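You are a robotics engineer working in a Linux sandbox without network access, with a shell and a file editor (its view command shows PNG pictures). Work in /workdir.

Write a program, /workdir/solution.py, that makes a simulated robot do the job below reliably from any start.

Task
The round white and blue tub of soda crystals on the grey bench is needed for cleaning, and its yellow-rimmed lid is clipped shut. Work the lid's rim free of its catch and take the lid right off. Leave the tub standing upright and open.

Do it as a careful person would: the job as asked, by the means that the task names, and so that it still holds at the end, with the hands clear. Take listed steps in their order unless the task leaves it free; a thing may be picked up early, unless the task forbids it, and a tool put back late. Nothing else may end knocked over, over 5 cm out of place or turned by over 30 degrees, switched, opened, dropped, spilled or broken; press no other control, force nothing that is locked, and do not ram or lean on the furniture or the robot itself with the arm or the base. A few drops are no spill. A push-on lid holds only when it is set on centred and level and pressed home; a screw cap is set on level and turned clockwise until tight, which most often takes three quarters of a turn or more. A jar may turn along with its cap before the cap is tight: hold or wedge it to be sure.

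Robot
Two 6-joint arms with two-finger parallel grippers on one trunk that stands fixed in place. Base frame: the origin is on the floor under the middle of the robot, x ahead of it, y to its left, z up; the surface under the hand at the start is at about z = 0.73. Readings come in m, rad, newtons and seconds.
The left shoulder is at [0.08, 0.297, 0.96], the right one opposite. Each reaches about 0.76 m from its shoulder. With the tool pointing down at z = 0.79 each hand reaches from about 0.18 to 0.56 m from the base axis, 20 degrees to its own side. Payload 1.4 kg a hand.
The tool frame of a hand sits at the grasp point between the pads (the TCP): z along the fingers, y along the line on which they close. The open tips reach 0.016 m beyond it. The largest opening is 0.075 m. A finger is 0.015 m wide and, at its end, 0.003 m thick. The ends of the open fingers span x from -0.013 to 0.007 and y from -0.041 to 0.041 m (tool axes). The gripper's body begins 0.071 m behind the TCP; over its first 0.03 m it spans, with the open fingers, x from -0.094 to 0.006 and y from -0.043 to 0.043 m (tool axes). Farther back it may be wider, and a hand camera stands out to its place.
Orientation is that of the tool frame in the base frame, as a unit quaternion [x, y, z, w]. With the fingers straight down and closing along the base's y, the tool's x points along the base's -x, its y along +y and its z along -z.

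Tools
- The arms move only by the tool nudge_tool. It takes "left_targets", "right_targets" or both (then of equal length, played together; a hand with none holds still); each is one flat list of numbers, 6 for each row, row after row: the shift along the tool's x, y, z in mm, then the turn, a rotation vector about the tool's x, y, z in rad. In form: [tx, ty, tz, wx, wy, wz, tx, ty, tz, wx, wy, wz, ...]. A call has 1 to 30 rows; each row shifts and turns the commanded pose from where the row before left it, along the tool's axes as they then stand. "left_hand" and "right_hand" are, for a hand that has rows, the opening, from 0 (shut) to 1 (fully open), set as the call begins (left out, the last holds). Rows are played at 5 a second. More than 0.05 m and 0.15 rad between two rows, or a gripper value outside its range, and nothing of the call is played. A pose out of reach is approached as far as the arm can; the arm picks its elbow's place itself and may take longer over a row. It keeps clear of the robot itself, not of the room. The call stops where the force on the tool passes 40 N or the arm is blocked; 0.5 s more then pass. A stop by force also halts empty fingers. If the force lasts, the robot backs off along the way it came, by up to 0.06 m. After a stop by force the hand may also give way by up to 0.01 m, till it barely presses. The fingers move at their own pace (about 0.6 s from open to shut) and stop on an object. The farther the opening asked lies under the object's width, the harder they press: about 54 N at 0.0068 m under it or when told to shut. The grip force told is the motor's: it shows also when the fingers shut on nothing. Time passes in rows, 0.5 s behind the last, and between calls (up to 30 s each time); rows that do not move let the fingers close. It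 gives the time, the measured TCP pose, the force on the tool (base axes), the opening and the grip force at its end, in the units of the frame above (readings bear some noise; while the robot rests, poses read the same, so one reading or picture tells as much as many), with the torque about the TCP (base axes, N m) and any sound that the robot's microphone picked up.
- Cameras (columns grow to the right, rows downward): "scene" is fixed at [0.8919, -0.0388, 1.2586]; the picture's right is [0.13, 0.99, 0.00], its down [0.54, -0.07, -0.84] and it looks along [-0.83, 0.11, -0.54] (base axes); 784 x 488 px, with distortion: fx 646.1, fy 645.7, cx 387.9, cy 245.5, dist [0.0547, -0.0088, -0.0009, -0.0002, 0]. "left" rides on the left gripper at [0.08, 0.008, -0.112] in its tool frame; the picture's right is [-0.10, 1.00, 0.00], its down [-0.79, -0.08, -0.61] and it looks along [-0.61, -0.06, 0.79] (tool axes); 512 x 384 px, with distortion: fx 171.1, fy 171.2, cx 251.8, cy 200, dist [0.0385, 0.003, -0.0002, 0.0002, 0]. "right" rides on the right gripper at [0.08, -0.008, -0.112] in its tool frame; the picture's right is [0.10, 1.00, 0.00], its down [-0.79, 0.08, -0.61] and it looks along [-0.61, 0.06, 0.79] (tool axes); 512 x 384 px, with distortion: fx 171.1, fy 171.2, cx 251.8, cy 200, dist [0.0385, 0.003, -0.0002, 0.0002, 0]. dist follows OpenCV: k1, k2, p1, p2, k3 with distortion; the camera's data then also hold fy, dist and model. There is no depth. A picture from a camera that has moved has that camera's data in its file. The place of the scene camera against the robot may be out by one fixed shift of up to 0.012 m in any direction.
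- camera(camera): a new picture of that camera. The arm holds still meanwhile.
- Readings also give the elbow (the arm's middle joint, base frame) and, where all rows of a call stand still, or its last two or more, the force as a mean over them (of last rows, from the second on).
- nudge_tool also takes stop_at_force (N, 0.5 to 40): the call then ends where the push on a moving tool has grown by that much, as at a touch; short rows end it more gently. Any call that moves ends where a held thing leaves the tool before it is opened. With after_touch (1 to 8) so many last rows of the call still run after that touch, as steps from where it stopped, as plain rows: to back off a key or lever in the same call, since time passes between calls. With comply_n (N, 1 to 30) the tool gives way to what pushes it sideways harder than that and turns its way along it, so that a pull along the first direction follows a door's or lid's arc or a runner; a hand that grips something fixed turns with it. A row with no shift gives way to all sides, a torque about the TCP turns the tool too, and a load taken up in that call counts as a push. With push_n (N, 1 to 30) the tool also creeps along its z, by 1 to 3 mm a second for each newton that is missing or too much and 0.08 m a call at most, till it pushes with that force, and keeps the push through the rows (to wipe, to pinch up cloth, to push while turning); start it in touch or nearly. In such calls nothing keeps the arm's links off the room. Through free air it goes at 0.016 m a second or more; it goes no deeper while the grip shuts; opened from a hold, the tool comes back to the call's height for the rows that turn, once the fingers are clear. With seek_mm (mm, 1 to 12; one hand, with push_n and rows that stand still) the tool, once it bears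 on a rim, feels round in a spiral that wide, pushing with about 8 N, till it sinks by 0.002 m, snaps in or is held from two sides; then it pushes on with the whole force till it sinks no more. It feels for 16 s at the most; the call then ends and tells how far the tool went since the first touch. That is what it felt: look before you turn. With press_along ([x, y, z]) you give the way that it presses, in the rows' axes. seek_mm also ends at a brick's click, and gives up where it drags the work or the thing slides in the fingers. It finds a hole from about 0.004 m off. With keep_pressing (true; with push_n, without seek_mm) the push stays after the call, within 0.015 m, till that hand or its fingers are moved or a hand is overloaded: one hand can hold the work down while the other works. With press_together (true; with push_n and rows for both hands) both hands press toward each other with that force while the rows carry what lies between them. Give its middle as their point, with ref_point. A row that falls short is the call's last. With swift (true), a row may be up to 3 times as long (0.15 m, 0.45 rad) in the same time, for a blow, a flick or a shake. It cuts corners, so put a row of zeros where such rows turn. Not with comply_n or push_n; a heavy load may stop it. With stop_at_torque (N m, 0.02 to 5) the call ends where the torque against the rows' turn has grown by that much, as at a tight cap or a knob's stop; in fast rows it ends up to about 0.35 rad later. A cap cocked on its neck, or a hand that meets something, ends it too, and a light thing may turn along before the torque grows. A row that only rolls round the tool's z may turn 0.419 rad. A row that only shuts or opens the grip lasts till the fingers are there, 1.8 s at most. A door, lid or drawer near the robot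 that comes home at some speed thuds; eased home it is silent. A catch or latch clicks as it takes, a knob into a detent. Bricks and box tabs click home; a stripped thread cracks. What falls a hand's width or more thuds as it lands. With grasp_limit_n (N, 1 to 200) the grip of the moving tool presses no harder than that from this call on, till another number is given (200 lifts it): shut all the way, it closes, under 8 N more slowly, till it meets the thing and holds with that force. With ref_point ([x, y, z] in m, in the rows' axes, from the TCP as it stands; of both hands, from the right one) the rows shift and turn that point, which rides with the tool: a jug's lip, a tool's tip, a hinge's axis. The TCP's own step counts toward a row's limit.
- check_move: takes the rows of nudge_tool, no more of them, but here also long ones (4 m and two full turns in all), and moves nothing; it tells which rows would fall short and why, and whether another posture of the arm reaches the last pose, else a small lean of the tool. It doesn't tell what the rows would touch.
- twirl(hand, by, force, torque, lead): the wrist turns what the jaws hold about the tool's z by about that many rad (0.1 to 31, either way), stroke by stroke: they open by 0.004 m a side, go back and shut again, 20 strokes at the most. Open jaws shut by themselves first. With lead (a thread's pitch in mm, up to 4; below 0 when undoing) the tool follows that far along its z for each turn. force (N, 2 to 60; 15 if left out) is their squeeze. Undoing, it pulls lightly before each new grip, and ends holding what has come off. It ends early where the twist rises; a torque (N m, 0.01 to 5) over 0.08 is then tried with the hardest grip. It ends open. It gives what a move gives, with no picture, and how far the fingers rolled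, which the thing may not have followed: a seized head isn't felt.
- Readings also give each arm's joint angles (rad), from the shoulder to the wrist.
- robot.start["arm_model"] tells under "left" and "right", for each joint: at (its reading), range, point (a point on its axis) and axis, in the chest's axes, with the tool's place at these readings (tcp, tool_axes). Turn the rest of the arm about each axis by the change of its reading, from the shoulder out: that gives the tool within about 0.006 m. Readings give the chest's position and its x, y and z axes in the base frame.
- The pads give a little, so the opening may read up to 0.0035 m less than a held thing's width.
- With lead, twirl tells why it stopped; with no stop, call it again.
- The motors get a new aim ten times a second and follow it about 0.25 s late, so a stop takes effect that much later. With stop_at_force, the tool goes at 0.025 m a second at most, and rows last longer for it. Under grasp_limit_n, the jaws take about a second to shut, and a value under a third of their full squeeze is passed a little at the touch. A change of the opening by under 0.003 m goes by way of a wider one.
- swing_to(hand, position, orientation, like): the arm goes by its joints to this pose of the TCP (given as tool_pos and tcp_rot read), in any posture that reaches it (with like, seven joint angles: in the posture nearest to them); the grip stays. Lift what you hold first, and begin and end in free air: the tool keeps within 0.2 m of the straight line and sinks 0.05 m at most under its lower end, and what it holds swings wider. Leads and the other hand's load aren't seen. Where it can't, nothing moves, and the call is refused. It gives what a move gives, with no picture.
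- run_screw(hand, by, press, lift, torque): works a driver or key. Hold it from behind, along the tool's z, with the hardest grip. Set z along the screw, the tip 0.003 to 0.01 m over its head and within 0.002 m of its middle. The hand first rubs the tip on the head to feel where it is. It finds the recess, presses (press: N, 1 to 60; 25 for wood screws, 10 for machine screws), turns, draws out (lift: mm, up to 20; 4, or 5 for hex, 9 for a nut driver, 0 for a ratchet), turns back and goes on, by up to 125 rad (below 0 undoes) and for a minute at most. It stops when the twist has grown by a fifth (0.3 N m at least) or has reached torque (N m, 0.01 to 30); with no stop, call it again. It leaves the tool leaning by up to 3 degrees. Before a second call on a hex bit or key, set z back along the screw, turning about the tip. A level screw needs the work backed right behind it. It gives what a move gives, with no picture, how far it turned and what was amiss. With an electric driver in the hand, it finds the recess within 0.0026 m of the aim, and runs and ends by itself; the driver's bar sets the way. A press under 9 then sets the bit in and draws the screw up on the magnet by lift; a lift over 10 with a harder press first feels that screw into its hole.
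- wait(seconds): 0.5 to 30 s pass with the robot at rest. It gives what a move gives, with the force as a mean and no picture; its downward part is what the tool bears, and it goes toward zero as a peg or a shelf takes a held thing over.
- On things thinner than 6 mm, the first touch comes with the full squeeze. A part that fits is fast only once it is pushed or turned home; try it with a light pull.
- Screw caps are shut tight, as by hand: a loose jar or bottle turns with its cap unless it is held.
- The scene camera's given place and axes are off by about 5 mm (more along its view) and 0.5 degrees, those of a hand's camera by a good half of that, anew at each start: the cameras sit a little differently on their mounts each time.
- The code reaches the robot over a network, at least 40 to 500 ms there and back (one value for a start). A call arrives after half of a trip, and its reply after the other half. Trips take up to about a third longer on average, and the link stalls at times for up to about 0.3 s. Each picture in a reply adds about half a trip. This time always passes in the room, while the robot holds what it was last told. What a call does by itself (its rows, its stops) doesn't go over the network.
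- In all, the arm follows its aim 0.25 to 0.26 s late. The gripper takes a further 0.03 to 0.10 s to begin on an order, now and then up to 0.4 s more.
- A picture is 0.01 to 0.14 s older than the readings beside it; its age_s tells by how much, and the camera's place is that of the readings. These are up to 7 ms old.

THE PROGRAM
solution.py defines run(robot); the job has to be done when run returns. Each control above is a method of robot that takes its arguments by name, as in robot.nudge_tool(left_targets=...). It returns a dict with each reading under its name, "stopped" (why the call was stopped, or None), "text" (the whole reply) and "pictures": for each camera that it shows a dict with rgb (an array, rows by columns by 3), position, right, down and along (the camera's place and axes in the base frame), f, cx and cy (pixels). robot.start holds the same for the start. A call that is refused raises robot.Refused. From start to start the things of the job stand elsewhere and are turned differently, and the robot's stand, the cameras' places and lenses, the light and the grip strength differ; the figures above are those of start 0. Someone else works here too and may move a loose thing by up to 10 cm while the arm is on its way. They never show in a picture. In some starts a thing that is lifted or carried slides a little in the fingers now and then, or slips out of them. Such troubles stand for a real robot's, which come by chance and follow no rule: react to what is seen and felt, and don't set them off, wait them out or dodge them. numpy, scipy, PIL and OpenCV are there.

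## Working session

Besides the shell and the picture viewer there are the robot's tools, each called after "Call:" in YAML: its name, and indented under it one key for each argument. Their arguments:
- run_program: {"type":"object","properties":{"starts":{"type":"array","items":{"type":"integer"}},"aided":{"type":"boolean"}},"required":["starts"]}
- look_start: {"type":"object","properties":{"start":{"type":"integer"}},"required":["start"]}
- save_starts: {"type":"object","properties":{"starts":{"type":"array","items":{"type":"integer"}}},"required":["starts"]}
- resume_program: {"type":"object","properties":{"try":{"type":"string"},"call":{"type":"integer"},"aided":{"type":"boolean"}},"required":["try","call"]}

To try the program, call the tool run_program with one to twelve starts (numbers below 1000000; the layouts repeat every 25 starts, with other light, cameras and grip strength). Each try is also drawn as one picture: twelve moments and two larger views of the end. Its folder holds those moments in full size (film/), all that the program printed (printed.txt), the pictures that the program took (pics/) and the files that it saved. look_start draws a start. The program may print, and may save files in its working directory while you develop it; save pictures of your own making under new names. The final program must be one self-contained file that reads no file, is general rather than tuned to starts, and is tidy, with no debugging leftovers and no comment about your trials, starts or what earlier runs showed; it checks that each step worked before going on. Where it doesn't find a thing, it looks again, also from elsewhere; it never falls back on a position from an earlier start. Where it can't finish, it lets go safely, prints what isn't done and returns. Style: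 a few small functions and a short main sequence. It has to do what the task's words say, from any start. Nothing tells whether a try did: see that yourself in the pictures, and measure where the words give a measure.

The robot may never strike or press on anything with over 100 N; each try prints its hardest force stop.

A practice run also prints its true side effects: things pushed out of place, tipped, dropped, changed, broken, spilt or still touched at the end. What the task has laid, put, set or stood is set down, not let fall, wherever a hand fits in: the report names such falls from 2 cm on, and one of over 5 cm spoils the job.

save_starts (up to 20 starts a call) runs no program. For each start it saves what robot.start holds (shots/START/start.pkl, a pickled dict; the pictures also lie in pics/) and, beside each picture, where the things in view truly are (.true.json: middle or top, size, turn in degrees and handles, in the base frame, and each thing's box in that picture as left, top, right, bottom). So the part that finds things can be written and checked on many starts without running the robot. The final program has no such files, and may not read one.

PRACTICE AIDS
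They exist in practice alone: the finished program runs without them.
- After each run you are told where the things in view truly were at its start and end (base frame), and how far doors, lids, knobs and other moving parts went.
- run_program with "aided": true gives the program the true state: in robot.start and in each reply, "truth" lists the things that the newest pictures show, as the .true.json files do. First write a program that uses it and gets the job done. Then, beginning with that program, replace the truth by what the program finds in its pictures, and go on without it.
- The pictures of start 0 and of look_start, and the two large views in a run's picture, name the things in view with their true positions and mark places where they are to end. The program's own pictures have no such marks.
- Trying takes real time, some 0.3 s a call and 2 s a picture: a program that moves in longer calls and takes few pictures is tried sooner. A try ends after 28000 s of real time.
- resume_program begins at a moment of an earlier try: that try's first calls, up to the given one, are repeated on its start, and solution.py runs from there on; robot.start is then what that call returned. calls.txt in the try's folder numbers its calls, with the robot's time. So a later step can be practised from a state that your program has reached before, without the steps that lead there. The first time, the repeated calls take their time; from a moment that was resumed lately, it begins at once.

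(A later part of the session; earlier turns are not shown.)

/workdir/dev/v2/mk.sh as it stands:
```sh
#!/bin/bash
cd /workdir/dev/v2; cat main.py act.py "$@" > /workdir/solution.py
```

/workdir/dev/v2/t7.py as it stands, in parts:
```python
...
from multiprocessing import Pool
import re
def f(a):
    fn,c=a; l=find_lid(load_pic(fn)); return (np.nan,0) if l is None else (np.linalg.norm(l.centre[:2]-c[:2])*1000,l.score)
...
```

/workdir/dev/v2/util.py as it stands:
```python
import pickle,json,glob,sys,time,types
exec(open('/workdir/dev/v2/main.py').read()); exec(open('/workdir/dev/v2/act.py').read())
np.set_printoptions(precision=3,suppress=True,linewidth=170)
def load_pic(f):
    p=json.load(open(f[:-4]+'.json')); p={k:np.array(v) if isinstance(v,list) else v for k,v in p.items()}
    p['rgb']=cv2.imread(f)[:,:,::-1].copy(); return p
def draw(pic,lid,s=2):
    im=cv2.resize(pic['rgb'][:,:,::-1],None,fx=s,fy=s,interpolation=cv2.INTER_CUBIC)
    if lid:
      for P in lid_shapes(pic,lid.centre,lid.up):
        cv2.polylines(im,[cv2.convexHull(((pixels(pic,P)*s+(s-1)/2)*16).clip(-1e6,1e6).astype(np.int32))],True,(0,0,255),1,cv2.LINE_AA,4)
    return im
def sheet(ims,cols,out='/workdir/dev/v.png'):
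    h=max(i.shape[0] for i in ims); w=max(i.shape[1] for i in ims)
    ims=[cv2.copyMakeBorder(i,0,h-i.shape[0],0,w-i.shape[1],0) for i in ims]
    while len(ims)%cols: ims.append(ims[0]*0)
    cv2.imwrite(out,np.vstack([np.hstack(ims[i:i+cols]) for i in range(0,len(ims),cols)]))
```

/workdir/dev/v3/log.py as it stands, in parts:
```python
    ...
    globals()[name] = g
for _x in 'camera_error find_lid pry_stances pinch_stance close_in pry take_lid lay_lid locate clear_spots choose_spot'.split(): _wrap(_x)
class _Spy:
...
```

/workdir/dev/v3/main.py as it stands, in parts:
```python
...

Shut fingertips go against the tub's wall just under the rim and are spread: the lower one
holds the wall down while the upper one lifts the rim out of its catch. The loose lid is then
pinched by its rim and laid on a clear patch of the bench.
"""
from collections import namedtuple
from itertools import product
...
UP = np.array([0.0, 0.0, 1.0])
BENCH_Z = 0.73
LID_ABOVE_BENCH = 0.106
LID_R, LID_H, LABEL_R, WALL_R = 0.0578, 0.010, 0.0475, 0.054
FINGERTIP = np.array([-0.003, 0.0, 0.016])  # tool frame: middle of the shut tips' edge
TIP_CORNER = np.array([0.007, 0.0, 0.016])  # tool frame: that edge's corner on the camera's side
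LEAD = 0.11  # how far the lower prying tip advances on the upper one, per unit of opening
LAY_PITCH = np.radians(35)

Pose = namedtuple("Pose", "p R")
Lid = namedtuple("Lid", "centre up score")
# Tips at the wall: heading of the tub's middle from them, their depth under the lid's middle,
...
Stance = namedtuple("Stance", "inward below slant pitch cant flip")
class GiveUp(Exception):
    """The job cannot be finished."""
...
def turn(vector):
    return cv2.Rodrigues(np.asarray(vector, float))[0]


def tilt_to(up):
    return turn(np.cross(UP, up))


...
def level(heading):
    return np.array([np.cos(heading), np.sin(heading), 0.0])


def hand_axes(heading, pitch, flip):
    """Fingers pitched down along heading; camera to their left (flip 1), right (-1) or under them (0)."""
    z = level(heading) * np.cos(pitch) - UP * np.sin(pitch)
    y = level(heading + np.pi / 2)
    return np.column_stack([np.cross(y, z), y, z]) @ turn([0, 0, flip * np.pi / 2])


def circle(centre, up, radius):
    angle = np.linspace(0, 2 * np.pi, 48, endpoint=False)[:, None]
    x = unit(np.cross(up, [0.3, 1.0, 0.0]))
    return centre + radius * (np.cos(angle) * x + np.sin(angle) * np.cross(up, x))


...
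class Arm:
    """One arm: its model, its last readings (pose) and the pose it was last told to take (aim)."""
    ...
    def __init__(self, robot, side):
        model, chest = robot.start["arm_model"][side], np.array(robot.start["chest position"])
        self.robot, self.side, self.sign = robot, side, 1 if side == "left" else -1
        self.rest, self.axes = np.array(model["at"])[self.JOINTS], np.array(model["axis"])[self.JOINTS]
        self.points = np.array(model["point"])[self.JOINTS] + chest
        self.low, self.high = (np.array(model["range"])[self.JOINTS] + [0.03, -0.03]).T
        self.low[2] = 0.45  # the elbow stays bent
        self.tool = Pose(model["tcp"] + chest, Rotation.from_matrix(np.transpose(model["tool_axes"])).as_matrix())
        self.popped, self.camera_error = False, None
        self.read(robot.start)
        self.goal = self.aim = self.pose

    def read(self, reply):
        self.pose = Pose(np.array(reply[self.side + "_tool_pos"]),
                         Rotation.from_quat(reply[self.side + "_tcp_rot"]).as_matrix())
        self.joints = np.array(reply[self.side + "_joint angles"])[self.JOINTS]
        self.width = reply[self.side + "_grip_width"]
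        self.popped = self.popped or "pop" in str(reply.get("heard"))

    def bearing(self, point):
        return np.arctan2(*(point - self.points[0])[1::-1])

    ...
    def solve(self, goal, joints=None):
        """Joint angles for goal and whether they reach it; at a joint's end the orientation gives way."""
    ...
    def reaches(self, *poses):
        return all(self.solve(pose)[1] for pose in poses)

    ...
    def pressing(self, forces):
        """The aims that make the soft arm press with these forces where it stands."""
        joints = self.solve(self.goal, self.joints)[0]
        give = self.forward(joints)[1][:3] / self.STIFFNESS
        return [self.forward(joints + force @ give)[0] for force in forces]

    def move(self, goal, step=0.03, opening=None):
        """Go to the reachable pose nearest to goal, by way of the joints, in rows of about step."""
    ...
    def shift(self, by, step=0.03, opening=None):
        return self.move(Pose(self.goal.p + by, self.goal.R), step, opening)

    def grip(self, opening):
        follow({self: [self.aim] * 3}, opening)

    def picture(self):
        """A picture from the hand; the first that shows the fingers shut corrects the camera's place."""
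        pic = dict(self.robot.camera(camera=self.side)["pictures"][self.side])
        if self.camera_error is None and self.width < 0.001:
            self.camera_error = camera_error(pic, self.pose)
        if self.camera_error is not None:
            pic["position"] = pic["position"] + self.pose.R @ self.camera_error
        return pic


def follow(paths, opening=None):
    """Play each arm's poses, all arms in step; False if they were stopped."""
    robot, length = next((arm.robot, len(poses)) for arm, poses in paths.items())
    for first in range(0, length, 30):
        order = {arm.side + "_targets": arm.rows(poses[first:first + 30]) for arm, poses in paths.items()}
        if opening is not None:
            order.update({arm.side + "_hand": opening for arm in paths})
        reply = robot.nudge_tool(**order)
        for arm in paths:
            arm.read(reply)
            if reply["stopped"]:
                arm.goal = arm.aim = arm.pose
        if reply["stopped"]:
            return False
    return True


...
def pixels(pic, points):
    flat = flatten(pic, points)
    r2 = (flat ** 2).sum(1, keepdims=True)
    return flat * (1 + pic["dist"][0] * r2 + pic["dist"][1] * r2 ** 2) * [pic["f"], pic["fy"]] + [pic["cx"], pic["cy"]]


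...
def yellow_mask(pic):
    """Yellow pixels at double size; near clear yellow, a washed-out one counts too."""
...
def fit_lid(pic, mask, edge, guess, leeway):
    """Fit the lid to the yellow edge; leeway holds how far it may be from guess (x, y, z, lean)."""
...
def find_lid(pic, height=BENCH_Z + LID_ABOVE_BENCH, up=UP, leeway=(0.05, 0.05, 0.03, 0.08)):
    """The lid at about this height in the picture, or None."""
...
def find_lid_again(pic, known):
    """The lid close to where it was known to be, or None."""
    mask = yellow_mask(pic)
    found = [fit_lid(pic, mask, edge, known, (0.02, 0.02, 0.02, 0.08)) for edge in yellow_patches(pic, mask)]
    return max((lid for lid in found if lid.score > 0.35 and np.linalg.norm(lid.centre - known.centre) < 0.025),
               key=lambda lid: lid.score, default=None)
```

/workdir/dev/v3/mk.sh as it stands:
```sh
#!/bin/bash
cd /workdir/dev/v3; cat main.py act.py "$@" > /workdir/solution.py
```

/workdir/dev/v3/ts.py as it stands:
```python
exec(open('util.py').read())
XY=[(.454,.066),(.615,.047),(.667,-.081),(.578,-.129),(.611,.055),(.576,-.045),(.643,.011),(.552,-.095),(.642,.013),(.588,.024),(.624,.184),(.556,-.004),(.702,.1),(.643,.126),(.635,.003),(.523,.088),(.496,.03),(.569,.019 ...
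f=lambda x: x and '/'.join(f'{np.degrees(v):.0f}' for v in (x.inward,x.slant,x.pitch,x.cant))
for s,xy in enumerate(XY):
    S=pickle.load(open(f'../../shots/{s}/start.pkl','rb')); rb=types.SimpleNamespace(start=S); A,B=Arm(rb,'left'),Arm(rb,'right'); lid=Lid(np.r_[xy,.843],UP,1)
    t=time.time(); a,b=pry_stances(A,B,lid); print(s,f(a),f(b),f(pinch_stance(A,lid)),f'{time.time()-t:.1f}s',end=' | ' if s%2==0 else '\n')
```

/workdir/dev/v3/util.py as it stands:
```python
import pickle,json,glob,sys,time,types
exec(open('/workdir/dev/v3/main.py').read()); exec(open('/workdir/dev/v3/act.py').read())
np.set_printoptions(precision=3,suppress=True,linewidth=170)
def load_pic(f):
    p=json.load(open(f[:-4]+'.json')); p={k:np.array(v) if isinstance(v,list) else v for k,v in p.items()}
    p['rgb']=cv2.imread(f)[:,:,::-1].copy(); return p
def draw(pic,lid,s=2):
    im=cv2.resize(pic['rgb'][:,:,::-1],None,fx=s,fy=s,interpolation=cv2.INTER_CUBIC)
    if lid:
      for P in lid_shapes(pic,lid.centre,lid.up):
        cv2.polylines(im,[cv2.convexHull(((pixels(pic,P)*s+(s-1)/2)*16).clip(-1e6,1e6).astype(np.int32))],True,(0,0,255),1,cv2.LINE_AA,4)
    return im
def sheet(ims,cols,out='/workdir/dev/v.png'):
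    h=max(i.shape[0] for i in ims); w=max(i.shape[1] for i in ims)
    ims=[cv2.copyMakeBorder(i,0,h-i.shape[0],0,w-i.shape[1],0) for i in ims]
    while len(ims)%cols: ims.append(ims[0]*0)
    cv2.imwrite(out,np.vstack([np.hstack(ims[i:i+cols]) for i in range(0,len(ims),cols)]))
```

```bash
cd /workdir/dev/v3 && cat > spot.py <<'EOF'
CELL, MAP_CELLS = 0.002, 360


def bench_map(pic, lid):
    """The bench around the tub as from straight above (log colours), and each cell's offset from the tub."""
    offsets = np.zeros((MAP_CELLS, MAP_CELLS, 3))
    offsets[..., :2] = (np.stack(np.mgrid[:MAP_CELLS, :MAP_CELLS], -1) - MAP_CELLS / 2) * CELL
    where = pixels(pic, lid.centre + (offsets.reshape(-1, 3) - LID_ABOVE_BENCH * UP) @ tilt_to(lid.up).T)
    where = where.astype(np.float32).reshape(MAP_CELLS, MAP_CELLS, 2)
    return cv2.remap(np.log(pic["rgb"].astype(np.float32) + 20), where, None, cv2.INTER_LINEAR), offsets


def distance_from(mask):
    return cv2.distanceTransform((~mask).astype(np.uint8), cv2.DIST_L2, 5) * CELL


def read_bench(view):
    """Cells with the edge of something in them, and cells between the bench's small holes."""
    filled = cv2.morphologyEx(cv2.GaussianBlur(view, (0, 0), 0.8), cv2.MORPH_CLOSE, np.ones((9, 9), np.uint8))
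    busy = cv2.morphologyEx(cv2.GaussianBlur(filled, (0, 0), 1.5), cv2.MORPH_GRADIENT, np.ones((5, 5), np.uint8)).max(2) > 0.11
    dark = (filled - cv2.GaussianBlur(view, (0, 0), 0.8)).mean(2)
    _, _, stats, middles = cv2.connectedComponentsWithStats((dark > 0.13).astype(np.uint8))
    middles = middles[stats[:, 2:4].max(1) < 10].round().astype(np.int32)
    holes = middles[distance_from(busy)[middles[:, 1], middles[:, 0]] > 0.008]
    return busy, dark, holes
EOF
cat > to.py <<'EOF'
exec(open('/workdir/dev/v3/util.py').read()); exec(open('/workdir/dev/v3/spot.py').read())
fs=[sorted(glob.glob(f'/workdir/runs/{r}/pics/*left.png'))[-1] for r in ['021_start2','021_start6','021_start8','021_start22','021_start24','022_start1','022_start10','022_start3','022_start4','022_start7','021_start12','021_start5']]
ims=[]
for f in fs:
    p=load_pic(f); l=find_lid(p)
    if l is None: continue
    v,o=bench_map(p,l); busy,dark,holes=read_bench(v)
    m=(np.exp(v)-20).clip(0,255).astype(np.uint8)[:,:,::-1].copy(); m[busy,2]=255
    for h in holes: cv2.circle(m,tuple(map(int,h)),6,(0,255,0),1)
    print([round(float(dark[h[1],h[0]]),2) for h in holes])
    ims.append(m[::-1,::-1].copy())
sheet(ims,4)
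EOF
python3 to.py
```

```text
[0.71, 0.74, 0.71, 0.15, 0.66, 0.54, 0.47, 0.15, 0.14, 0.41, 0.13]
[0.74, 0.95, 0.69, 1.0, 0.61, 0.17, 0.76, 0.54, 0.69, 0.41, 0.52, 0.33, 0.46, 0.26, 0.13, 0.11, 0.17]
[0.93, 0.99, 0.95, 1.08, 1.04, 0.13, 0.14, 0.88, 0.94, 0.26, 0.67, 0.82, 0.53, 0.69, 0.14, 0.37]
[0.14, 0.84, 0.77, 0.5, 0.38, 0.28, 0.83, 0.75, 0.53, 0.35, 0.29, 0.28, 0.23, 0.26]
[0.18, 0.17, 0.15, 0.16, 0.15, 0.14, 0.2]
[0.78, 0.14, 0.77, 0.75, 0.97, 0.99, 0.68, 0.81, 0.53, 0.79, 0.52, 0.64, 0.4]
[0.36, 0.53, 0.13, 0.32, 0.45, 0.28, 0.37, 0.24, 0.16, 0.18, 0.16, 0.13, 0.14]
[0.14, 0.14]
[0.27, 0.55, 0.5, 0.29, 0.44, 0.28, 0.16, 0.26, 0.28, 0.32, 0.13, 0.26, 0.21, 0.16, 0.15, 0.13, 0.14]
[0.93, 0.49, 0.97, 0.68, 0.97, 0.65, 0.9, 0.75, 0.97, 0.9, 0.68, 0.65, 0.59, 0.15, 0.13, 0.13, 0.52]
[0.88, 0.76, 0.78, 0.63, 0.13, 0.16, 0.16, 0.64, 0.46, 0.57, 0.43, 0.31, 0.37, 0.33, 0.25, 0.24]
[0.76, 0.22, 0.18, 0.18, 0.13, 0.19, 0.18, 0.21, 0.17, 0.24, 0.16, 0.16]
```

View /workdir/dev/v.png

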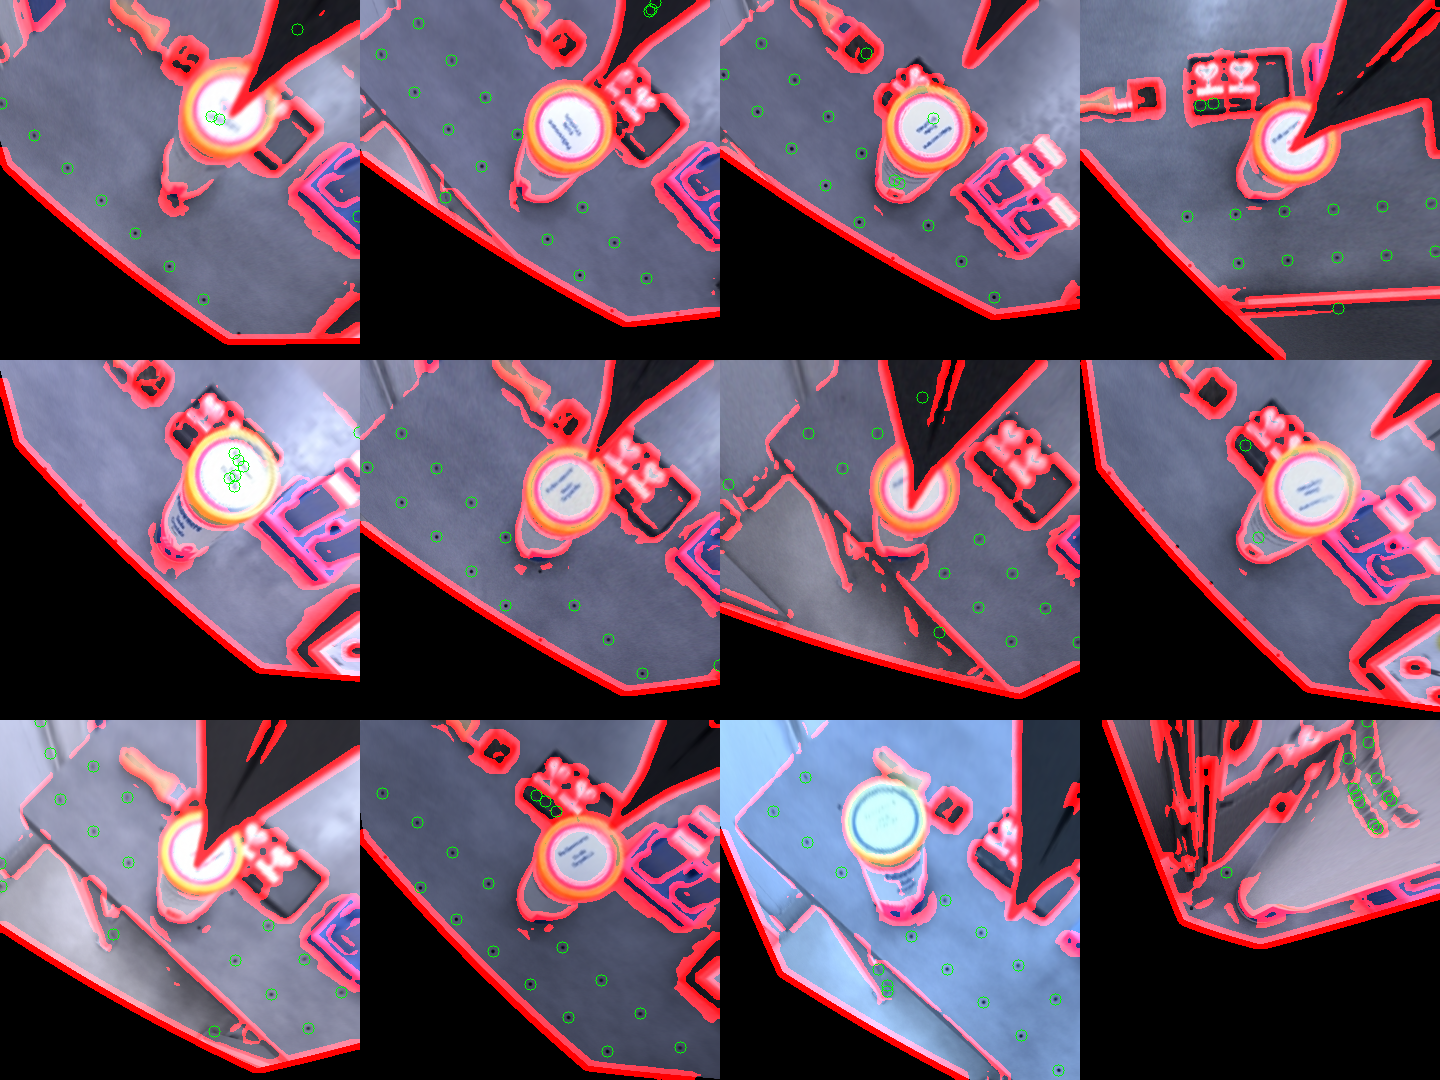

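```bash
cd /workdir/dev && cp -r v3 v4 && cd v4 && sed -i 's#dev/v3#dev/v4#g' mk.sh util.py && python3 - <<'EOF'
s=open('main.py').read()
s=s.replace('''Shut fingertips go against the tub's wall just under the rim and are spread: the lower one
holds the wall down while the upper one lifts the rim out of its catch. The loose lid is then
pinched by its rim and laid on a clear patch of the bench.''','''One hand backs the tub. From the other side, shut fingertips go against the wall just under the
rim and are spread: the lower one holds the wall down while the upper one lifts the rim out of
its catch. The loose lid is then pinched by its rim and laid on a clear patch of the bench.''')
s=s.replace("self.popped, self.camera_error = False, None","self.lid_loose, self.camera_error = False, None")
s=s.replace('''        self.popped = self.popped or "pop" in str(reply.get("heard"))
''','''        for sound in re.findall("pop|snap", str(reply.get("heard"))):
            self.lid_loose = sound == "pop"
''')
s=s.replace("from collections import namedtuple","import re\nfrom collections import namedtuple")
s=s.replace('''        pic = dict(self.robot.camera(camera=self.side)["pictures"][self.side])
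''','''        reply = self.robot.camera(camera=self.side)
        self.read(reply)
        pic = dict(reply["pictures"][self.side])
''')
s=s.replace('''        for arm in paths:
            arm.read(reply)
            if reply["stopped"]:
                arm.goal = arm.aim = arm.pose
        if reply["stopped"]:
            return False
''','''        cut_short = reply["stopped"] or "out of reach" in reply["text"]
        for arm in paths:
            arm.read(reply)
            if cut_short:
                arm.goal = arm.aim = arm.pose
        if cut_short:
            return False
''').replace("False if they were stopped","False if they were cut short")
s=s.replace('''    mask = yellow_mask(pic)
    found = [fit_lid(pic, mask, edge, known, (0.02, 0.02, 0.02, 0.08)) for edge in yellow_patches(pic, mask)]
''','''    mask = yellow_mask(pic)
    found = [fit_lid(pic, mask, edge, known._replace(centre=known.centre + rise * UP), (0.02, 0.02, 0.02, 0.08))
             for edge in yellow_patches(pic, mask) for rise in (0, 0.012, -0.012)]
''')
open('main.py','w').write(s)
EOF
cat > act.py <<'EOF'


# ---------------------------------------------------------------- seeing the bench

def bench_map(pic, tub):
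    """The bench around the tub as from straight above (log colours), and each cell's place as x + iy."""
    steps = np.arange(-0.4, 0.4, CELL)
    places = tub + steps[:, None] + 1j * steps
    where = pixels(pic, np.column_stack([places.real.ravel(), places.imag.ravel(), np.full(places.size, BENCH_Z)]))
    where = where.astype(np.float32).reshape(*places.shape, 2)
    view = cv2.remap(np.log(pic["rgb"].astype(np.float32) + 20), where, None, cv2.INTER_LINEAR)
    return cv2.GaussianBlur(view, (0, 0), 0.8), places


def distance_from(mask):
    return cv2.distanceTransform((~mask).astype(np.uint8), cv2.DIST_L2, 5) * CELL


def read_bench(view):
    """Each cell's distance from the nearest thing or edge, and the cells of small dark dots."""
    plain = cv2.morphologyEx(view, cv2.MORPH_CLOSE, np.ones((9, 9), np.uint8))
    change = cv2.morphologyEx(cv2.GaussianBlur(plain, (0, 0), 1.5), cv2.MORPH_GRADIENT, np.ones((5, 5), np.uint8))
    shade = plain.mean(2)
    room = distance_from((change.max(2) > 0.11) | (shade < np.median(shade[shade > 1]) - 0.6))
    _, _, stats, middles = cv2.connectedComponentsWithStats(((plain - view).mean(2) > 0.2).astype(np.uint8))
    column, row = middles[stats[:, 2:4].max(1) < 8].round().astype(int).T
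    alone = room[row, column] > 0.008
    return room, (row[alone], column[alone])


def depth_on_bench(places, dots, tub):
    """How far places lie within the rectangle round the tub and the dots that form the bench's grid of holes."""
    gaps = (dots[:, None] - dots) / HOLE_PITCH
    axis = np.exp(0.25j * np.angle((gaps[np.abs(np.abs(gaps) - 1) < 0.08] ** 4).sum()))
    holes = dots[(np.abs((gaps / axis) ** 4 - 1) < 0.35).any(1)]
    known, places = np.r_[holes, tub] / axis, places / axis
    return np.min([places.real - known.real.min(), known.real.max() - places.real,
                   places.imag - known.imag.min(), known.imag.max() - places.imag], 0)


def clear_spots(pic, lid):
    """Points of the bench near the tub with room for the lid, the best first."""
    tub = complex(*lid.centre[:2])
    view, places = bench_map(pic, tub)
    room, dots = read_bench(view)
    depth, away = depth_on_bench(places, places[dots], tub), np.abs(places - tub)
    merit = np.minimum(room, 0.09) + 0.5 * np.minimum(depth, 0.04) - 0.15 * np.abs(away - 0.17)
    fit = (room > LID_R + 0.005) & (depth > -0.005) & (away > 0.14) & (np.indices(room.shape) % 6 == 0).all(0)
    return [np.array([spot.real, spot.imag, BENCH_Z]) for spot in places[fit][np.argsort(-merit[fit])]]


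# ---------------------------------------------------------------- planning

def heading_of(stance):
    return stance.inward - stance.flip * stance.slant


def way_in(stance):
    return level((stance.inward + heading_of(stance)) / 2)


def wall_pose(lid, stance, depth):
    """The hand with the corner of its tips depth beyond the tub's wall."""
    lean = tilt_to(lid.up)
    R = lean @ hand_axes(heading_of(stance), stance.pitch, stance.flip) @ turn([0, 0, stance.flip * stance.cant])
    corner = depth * way_in(stance) - WALL_R * level(stance.inward) - stance.below * UP
    return Pose(lid.centre + lean @ corner - R @ TIP_CORNER, R)


def standoff_pose(lid, stance):
    """The hand short of the lid and above it, with all of it in view."""
    R = wall_pose(lid, stance, 0).R
    return Pose(lid.centre - 0.115 * level(heading_of(stance)) - 0.03 * R[:, 0] + 0.065 * UP, R)


def lay_pose(arm, spot, height):
    """The hand, pitched down, with its tips height above the near rim of a lid lying at spot."""
    heading = arm.bearing(spot)
    R = hand_axes(heading, LAY_PITCH, -arm.sign)
    return Pose(spot - WALL_R * level(heading) + height * UP - R @ FINGERTIP, R)


def first_in_reach(arm, lid, stances):
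    return next((stance for stance in stances if arm.reaches(
        wall_pose(lid, stance, 0.03), wall_pose(lid, stance, -0.03), standoff_pose(lid, stance))), None)


def pry_stances(arm, helper, lid):
    """Stances on opposite sides of the tub, for the prying hand and the bracing one (None if out of reach)."""
    alone = None
    for pitch, brace_pitches in product(np.radians([0, 3, 6]), np.radians([[30, 25], [20, 12]])):
        for inward in -arm.sign * np.radians([85, 95, 75, 105, 65, 55, 45]):
            cants = {slant: np.arcsin((LEAD + np.sin(pitch)) / np.sin(slant)) for slant in np.radians([25, 35])}
            stance = first_in_reach(arm, lid, (Stance(inward, 0.0115, slant, pitch, cant, -arm.sign)
                                               for slant, cant in cants.items()))
            brace = stance and first_in_reach(helper, lid, (
                Stance(inward + np.pi, 0.02, slant, down, 0, arm.sign)
                for down, slant in product(brace_pitches, np.radians([25, 40, 55, 70]))))
            if brace:
                return stance, brace
            alone = alone or stance
    return alone, None


def pinch_stance(arm, lid):
    return first_in_reach(arm, lid, (
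        Stance(arm.bearing(lid.centre) - arm.sign * away, -0.001, -0.19, pitch, 0, -arm.sign)
        for pitch, away in product(np.radians([0, 4, 8, 12, 16]), np.radians([20, 30, 10, 40, 0, 50, 60]))))


def can_lay(arm, spot, lid):
    """Whether the hand gets down at spot with room from the tub and from the robot's trunk."""
    ahead, aside, _ = (lid.centre - spot) @ turn(UP * arm.bearing(spot))
    if ahead < 0.03 and abs(aside) < (0.19 if aside * arm.sign < 0 else 0.14):
        return False
    joints, reached = arm.solve(lay_pose(arm, spot, 0))
    return reached and joints[2] < 2.35 and arm.reaches(lay_pose(arm, spot, CARRY_HEIGHT))


# ---------------------------------------------------------------- steps

def overlook(arm, point, short=0.14):
    """Take a picture from above, with the hand that much short of point."""
    heading = arm.bearing(point)
    reach = max(0.25, np.linalg.norm((point - arm.points[0])[:2]) - short)
    rise(arm)
    place = np.r_[(arm.points[0] + reach * level(heading))[:2], BENCH_Z + 0.27]
    arm.move(Pose(place, hand_axes(heading, 1.4, 0)), opening=0.0)
    return arm.picture()


def rise(arm):
    if arm.goal.p[2] < BENCH_Z + 0.17:
        arm.shift(UP * (BENCH_Z + 0.19 - arm.goal.p[2]))


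def park(arm):
    heading = 0.25 * arm.sign
    arm.move(Pose(np.r_[(arm.points[0] + 0.27 * level(heading))[:2], BENCH_Z + 0.29], hand_axes(heading, 1.4, 0)))


def locate(arm):
    """Where the lid is on the tub: from the scene camera, else from the hand above the bench."""
    lid = find_lid(arm.robot.camera(camera="scene")["pictures"]["scene"])
    for x, y in ((0.6, 0.0), (0.48, 0.0), (0.7, 0.15), (0.65, -0.2)):
        lid = lid or find_lid(overlook(arm, np.array([x, y, BENCH_Z])))
    if lid is None:
        raise GiveUp("the lid was not found on the tub")
    return lid._replace(up=UP)


def close_in(arm, lid, stance, opening):
    """Bring the tips near the wall by the hand's camera; the lid as that shows it, or None if it has gone."""
    arm.move(standoff_pose(lid, stance), opening=opening)
    seen = find_lid(arm.picture(), lid.centre[2])
    if seen is None or np.linalg.norm((seen.centre - lid.centre)[:2]) > 0.05:
        return None
    for depth, step in ((-0.03, 0.02), (-0.008, 0.006)):
        arm.move(wall_pose(seen, stance, depth), step)
        seen = find_lid_again(arm.picture(), seen)
        if seen is None:
            return None
    return seen


def back_off(arm, stance):
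    arm.shift(-0.035 * way_in(stance), 0.01)
    rise(arm)


def squeeze(stances, forces):
    follow({arm: arm.pressing(np.outer(forces, level(stance.inward))) for arm, stance in stances.items()})


def spread(arm, stances, lid, force):
    """With the tub pressed between the hands, open the prying tips between wall and rim."""
    near = []
    for hand, stance in stances.items():
        near.append(hand)
        seen = close_in(hand, lid, stance, 0.0)
        if seen is None:
            break
        hand.move(wall_pose(seen, stance, -0.001), 0.004)
    else:
        squeeze(stances, np.linspace(0, force, 10))
        arm.grip(0.3)
        squeeze(stances, np.linspace(force, 0, 8))
    for hand in reversed(near):
        back_off(hand, stances[hand])
    return seen


def unclip(arm, helper):
    """Pry at the rim until the catch is heard to let go; where the lid then is."""
    for force in (8, 8, 10, 10, 13, 13):
        lid = locate(arm)
        if arm.lid_loose:
            return lid
        stance, brace = pry_stances(arm, helper, lid)
        if stance is None:
            raise GiveUp("the tub is out of reach")
        lid = spread(arm, {helper: brace, arm: stance} if brace else {arm: stance}, lid, force if brace else 3)
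        park(helper)
        if lid and arm.lid_loose:
            return lid._replace(up=UP)
        park(arm)
    raise GiveUp("the lid is still clipped on")


def choose_spot(arm, lid):
    """A clear patch of the bench on which the hand can lay the lid."""
    for aside, short in ((0, 0.24), (0.12, 0.12), (-0.15, 0.2), (0.2, 0.3)):
        pic = overlook(arm, lid.centre + arm.sign * aside * level(np.pi / 2), short)
        for spot in clear_spots(pic, lid):
            if can_lay(arm, spot, lid):
                return spot
    raise GiveUp("there is no room to lay the lid, which lies loose on the tub")


def holds_lid(arm):
    return 0.004 < arm.width < 0.014


def take_lid(arm, lid):
    """Pinch the loose lid by its rim and lift it clear of the tub; whether the hand then holds it."""
    stance = pinch_stance(arm, lid)
    if stance is None:
        raise GiveUp("the loose lid is out of reach")
    seen = close_in(arm, lid, stance, 0.45)
    if seen:
        arm.move(wall_pose(seen, stance, 0.003), 0.004)
        arm.picture()
        arm.grip(0.0)
        arm.picture()
        if holds_lid(arm) and arm.lid_loose:
            arm.shift(0.03 * UP, 0.006)
            arm.picture()
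            arm.shift((CARRY_HEIGHT - LID_ABOVE_BENCH - 0.03) * UP, 0.015)
            return holds_lid(arm)
        arm.grip(0.45)
    back_off(arm, stance)
    return False


def lay_lid(arm, spot):
    """Lower the lid's far edge onto the bench, then let the near edge down on the lower finger."""
    far_edge_down = 2 * LID_R * np.sin(LAY_PITCH)
    for height, step in ((CARRY_HEIGHT, 0.02), (far_edge_down + 0.03, 0.02), (far_edge_down - 0.005, 0.005)):
        arm.move(lay_pose(arm, spot, height), step)
        arm.picture()
        if not holds_lid(arm):
            return rise(arm)
    arm.grip(0.25)
    arm.picture()
    arm.move(lay_pose(arm, spot, 0.005), 0.006)
    arm.picture()
    arm.shift(-0.05 * level(arm.bearing(spot)), 0.006)
    arm.picture()
    rise(arm)


def lies_on_bench(arm, spot):
    for short in (0.1, 0.2):
        lid = find_lid(overlook(arm, spot, short), BENCH_Z + LID_H / 2)
        if lid and lid.centre[2] < BENCH_Z + LID_ABOVE_BENCH / 2:
            return True
    return False


def open_tub(arm, helper):
    for _ in range(4):
        lid = unclip(arm, helper)
        spot = choose_spot(arm, lid)
        if take_lid(arm, lid):
            lay_lid(arm, spot)
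        if lies_on_bench(arm, spot):
            return
    raise GiveUp("the lid is still on the tub")


def run(robot):
    arm, helper = Arm(robot, "left"), Arm(robot, "right")
    try:
        park(helper)
        open_tub(arm, helper)
        print("The tub is open and its lid lies on the bench.")
    except (GiveUp, robot.Refused) as trouble:
        print("Not done:", trouble)
EOF
python3 - <<'EOF'
s=open('main.py').read()
s=s.replace("LAY_PITCH = np.radians(35)\n","LAY_PITCH = np.radians(35)\nCARRY_HEIGHT = LID_ABOVE_BENCH + 0.09\nCELL, HOLE_PITCH = 0.002, 0.1\n")
open('main.py','w').write(s)
s=open('log.txt' if 0 else 'log.py').read()
s=s.replace("'camera_error find_lid pry_stances pinch_stance close_in pry take_lid lay_lid locate clear_spots choose_spot'","'camera_error find_lid pry_stances pinch_stance close_in unclip take_lid lay_lid locate choose_spot lies_on_bench'")
open('log.py','w').write(s)
EOF
python3 ts.py; ./mk.sh log.py; python3 -c "import ast;ast.parse(open('/workdir/solution.py').read())"
```

```text
0 -95/25/3/23 85/25/30/0 -61/-11/4/0 0.1s | 1 -85/25/0/15 95/25/30/0 -44/-11/0/0 0.0s
2 -85/25/0/15 95/40/30/0 -52/-11/0/0 0.0s | 3 -85/25/0/15 95/25/30/0 -60/-11/0/0 0.0s
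4 -85/25/0/15 95/25/30/0 -44/-11/0/0 0.0s | 5 -85/25/0/15 95/25/30/0 -54/-11/0/0 0.0s
6 -85/25/0/15 95/40/30/0 -46/-11/0/0 0.0s | 7 -85/25/0/15 95/25/30/0 -59/-11/0/0 0.0s
8 -85/25/0/15 95/40/30/0 -46/-11/0/0 0.0s | 9 -85/25/0/15 95/25/30/0 -48/-11/0/0 0.0s
10 -85/25/0/15 95/55/30/0 -32/-11/0/0 0.0s | 11 -85/25/0/15 95/25/30/0 -52/-11/0/0 0.0s
12 -85/35/0/11 95/70/25/0 -37/-11/0/0 0.0s | 13 -85/25/0/15 95/55/30/0 -37/-11/0/0 0.0s
14 -85/25/0/15 95/40/30/0 -47/-11/0/0 0.0s | 15 -85/25/0/15 95/25/30/0 -55/-11/0/0 0.0s
16 -95/25/0/15 85/25/30/0 -62/-11/0/0 0.0s | 17 -85/25/0/15 95/25/30/0 -49/-11/0/0 0.0s
18 -85/25/0/15 95/25/30/0 -52/-11/0/0 0.0s | 19 -85/25/0/15 95/25/30/0 -50/-11/0/0 0.0s
20 -85/25/0/15 95/55/30/0 -41/-11/0/0 0.0s | 21 -85/25/0/15 95/25/30/0 -42/-11/0/0 0.0s
22 -105/25/3/23 75/25/30/0 -70/-11/4/0 0.1s | 23 -85/25/0/15 95/25/30/0 -55/-11/0/0 0.0s
24 -85/35/0/11 95/40/30/0 -47/-11/0/0 0.0s | 
```

Call:
run_program:
  starts: [21]
  aided: true

```text
start 21: the program crashed; ended at 6 s after 4 calls; force stops 0; side effects: none; picture: runs/027_start21/film.png
truly, at the start (base frame, m): soda crystals tub middle [0.611, 0.083, 0.784], turned -122.0 degrees; light switch middle [0.37, -0.448, 0.782], turned to 60.0 degrees (shut 0.0, open 60.0); vice switch middle [0.32, -0.497, 0.782], turned to 0.0 degrees (shut 0.0, open 60.0); main switch middle [0.42, -0.502, 0.795], turned to 90.0 degrees (shut 0.0, open 90.0); aluminium blank middle [0.516, -0.378, 0.771], turned -135.0 degrees; program switch middle [0.267, -0.55, 0.782], turned to 0.0 degrees (shut 0.0, open 60.0); aluminium blank middle [0.576, -0.318, 0.771], turned -135.0 degrees; lid middle [0.611, 0.083, 0.836], turned -122.0 degrees; blank rack middle [0.564, -0.366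, 0.741], turned -135.0 degrees; table button middle [0.217, -0.602, 0.775], slid to -0.0 (shut 0.0, open 0.004); aluminium blank middle [0.611, -0.353, 0.771], turned -135.0 degrees; reset button middle [0.186, -0.634, 0.775], slid to -0.0 (shut 0.0, open 0.004); stop button middle [0.154, -0.666, 0.775], slid to -0.0 (shut 0.0, open 0.004)
truly, at the end (base frame, m): soda crystals tub middle [0.611, 0.083, 0.784], turned -122.0 degrees; lid middle [0.611, 0.083, 0.836], turned -122.0 degrees; milled heart middle [0.733, -0.198, 0.743], turned -138.0 degrees; parts tray middle [0.733, -0.196, 0.739], turned -134.0 degrees; milled heart middle [0.779, -0.151, 0.743], turned -131.0 degrees; aluminium blank middle [0.576, -0.318, 0.771], turned -135.0 degrees; aluminium blank middle [0.611, -0.353, 0.771], turned -135.0 degrees; chip brush middle [0.91, 0.009, 0.738], turned -131.0 degrees; blank rack middle [0.564, -0.366, 0.741], turned -135.0 degrees; aluminium blank middle [0.516, -0.378, 0.771], turned -135.0 degrees
truly, parts that move: light switch turns from 0 (shut) to 60 (open) degrees: 60 at the start, 60 to 60 on the way, 60 at the end; vice switch turns from 0 (shut) to 60 (open) degrees: 0 at the start, 0 to 0 on the way, 0 at the end; main switch turns from 0 (shut) to 90 (open) degrees: 90 at the start, 90 to 90 on the way, 90 at the end; program switch turns from 0 (shut) to 60 (open) degrees: 0 at the start, 0 to 0 on the way, 0 at the end; table button slides from 0 (shut) to 4 (open) mm: -0 at the start, -0 to -0 on the way, -0 at the end; reset button slides from 0 (shut) to 4 (open) mm: -0 at the start, -0 to -0 on the way, -0 at the end; stop button slides from 0 (shut) to 4 (open) mm: -0 at the start, -0 to -0 on the way, -0 at the end
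Traceback (most recent call last):
  File "solution.py", line 659, in run
    def run(robot): _run(_Spy(robot))
                    ~~~~^^^^^^^^^^^^^
  File "solution.py", line 620, in run
    open_tub(arm, helper)
    ~~~~~~~~^^^^^^^^^^^^^
  File "solution.py", line 607, in open_tub
    lid = unclip(arm, helper)
  File "solution.py", line 640, in g
    r = f(*a, **k); L(' ', name, '->', _fmt(r)); return r
  File "solution.py", line 537, in unclip
    lid = spread(arm, {helper: brace, arm: stance} if brace else {arm: stance}, lid, force if brace else 3)
  File "solution.py", line 515, in spread
    seen = close_in(hand, lid, stance, 0.0)
  File "solution.py", line 640, in g
    r = f(*a, **k); L(' ', name, '->', _fmt(r)); return r
  File "solution.py", line 490, in close_in
    seen = find_lid(arm.picture(), lid.centre[2])
                    ~~~~~~~~~~~^^
  File "solution.py", line 663, in _picture
    pic = _pic(arm); lid = _last.get(arm.side)
  File "solution.py", line 175, in picture
    self.read(reply)
    ~~~~~~~~~^^^^^^^
  File "solution.py", line 96, in read
    self.pose = Pose(np.array(reply[self.side + "_tool_pos"]),
                              ~~~~~^^^^^^^^^^^^^^^^^^^^^^^^^
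KeyError: 'right_tool_pos'
```

```bash
cd /workdir/dev/v4 && python3 - <<'EOF'
s=open('main.py').read()
s=s.replace('''        for sound in re.findall("pop|snap", str(reply.get("heard"))):
''','''        self.listen(reply)

    def listen(self, reply):
        """The lid's catch pops as it lets go and snaps as it takes again."""
        for sound in re.findall("pop|snap", str(reply.get("heard"))):
''')
s=s.replace('''        self.read(reply)
        pic = dict''','''        self.listen(reply)
        pic = dict''')
open('main.py','w').write(s)
EOF
./mk.sh log.py
```

```text
(no output)
```

Call:
run_program:
  starts: [21]
  aided: true

```text
start 21: the program ran to its end; ended at 104 s after 74 calls; force stops 0; side effects: none; picture: runs/028_start21/film.png
truly, at the start (base frame, m): soda crystals tub middle [0.611, 0.083, 0.784], turned -122.0 degrees; light switch middle [0.37, -0.448, 0.782], turned to 60.0 degrees (shut 0.0, open 60.0); vice switch middle [0.32, -0.497, 0.782], turned to 0.0 degrees (shut 0.0, open 60.0); main switch middle [0.42, -0.502, 0.795], turned to 90.0 degrees (shut 0.0, open 90.0); aluminium blank middle [0.516, -0.378, 0.771], turned -135.0 degrees; program switch middle [0.267, -0.55, 0.782], turned to 0.0 degrees (shut 0.0, open 60.0); aluminium blank middle [0.576, -0.318, 0.771], turned -135.0 degrees; lid middle [0.611, 0.083, 0.836], turned -122.0 degrees; blank rack middle [0.564, -0.366, 0.741], turned -135.0 degrees; table button middle [0.217, -0.602, 0.775], slid to -0.0 (shut 0.0, open 0.004); aluminium blank middle [0.611, -0.353, 0.771], turned -135.0 degrees; reset button middle [0.186, -0.634, 0.775], slid to -0.0 (shut 0.0, open 0.004); stop button middle [0.154, -0.666, 0.775], slid to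 -0.0 (shut 0.0, open 0.004)
truly, at the end (base frame, m): soda crystals tub middle [0.614, 0.088, 0.784], turned -128.0 degrees; light switch middle [0.37, -0.448, 0.782], turned to 60.0 degrees (shut 0.0, open 60.0); vice switch middle [0.32, -0.497, 0.782], turned to 0.0 degrees (shut 0.0, open 60.0); lid middle [0.51, -0.051, 0.735], turned -117.0 degrees; main switch middle [0.42, -0.502, 0.795], turned to 90.0 degrees (shut 0.0, open 90.0); program switch middle [0.267, -0.55, 0.782], turned to 0.0 degrees (shut 0.0, open 60.0); aluminium blank middle [0.516, -0.378, 0.771], turned -135.0 degrees; table button middle [0.217, -0.602, 0.775], slid to -0.0 (shut 0.0, open 0.004); aluminium blank middle [0.576, -0.318, 0.771], turned -135.0 degrees; blank rack middle [0.564, -0.366, 0.741], turned -135.0 degrees; reset button middle [0.186, -0.634, 0.775], slid to -0.0 (shut 0.0, open 0.004); aluminium blank middle [0.611, -0.353, 0.771], turned -135.0 degrees; stop button middle [0.154, -0.666, 0.775], slid to -0.0 (shut 0.0, open 0.004); milled heart middle [0.733, -0.198, 0.743], turned -138.0 degrees; parts tray middle [0.733, -0.196, 0.739], turned -134.0 degrees
truly, parts that move: light switch turns from 0 (shut) to 60 (open) degrees: 60 at the start, 60 to 60 on the way, 60 at the end; vice switch turns from 0 (shut) to 60 (open) degrees: 0 at the start, 0 to 0 on the way, 0 at the end; main switch turns from 0 (shut) to 90 (open) degrees: 90 at the start, 90 to 90 on the way, 90 at the end; program switch turns from 0 (shut) to 60 (open) degrees: 0 at the start, 0 to 0 on the way, 0 at the end; table button slides from 0 (shut) to 4 (open) mm: -0 at the start, -0 to -0 on the way, -0 at the end; reset button slides from 0 (shut) to 4 (open) mm: -0 at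 the start, -0 to -0 on the way, -0 at the end; stop button slides from 0 (shut) to 4 (open) mm: -0 at the start, -0 to -0 on the way, -0 at the end
The tub is open and its lid lies on the bench.
```

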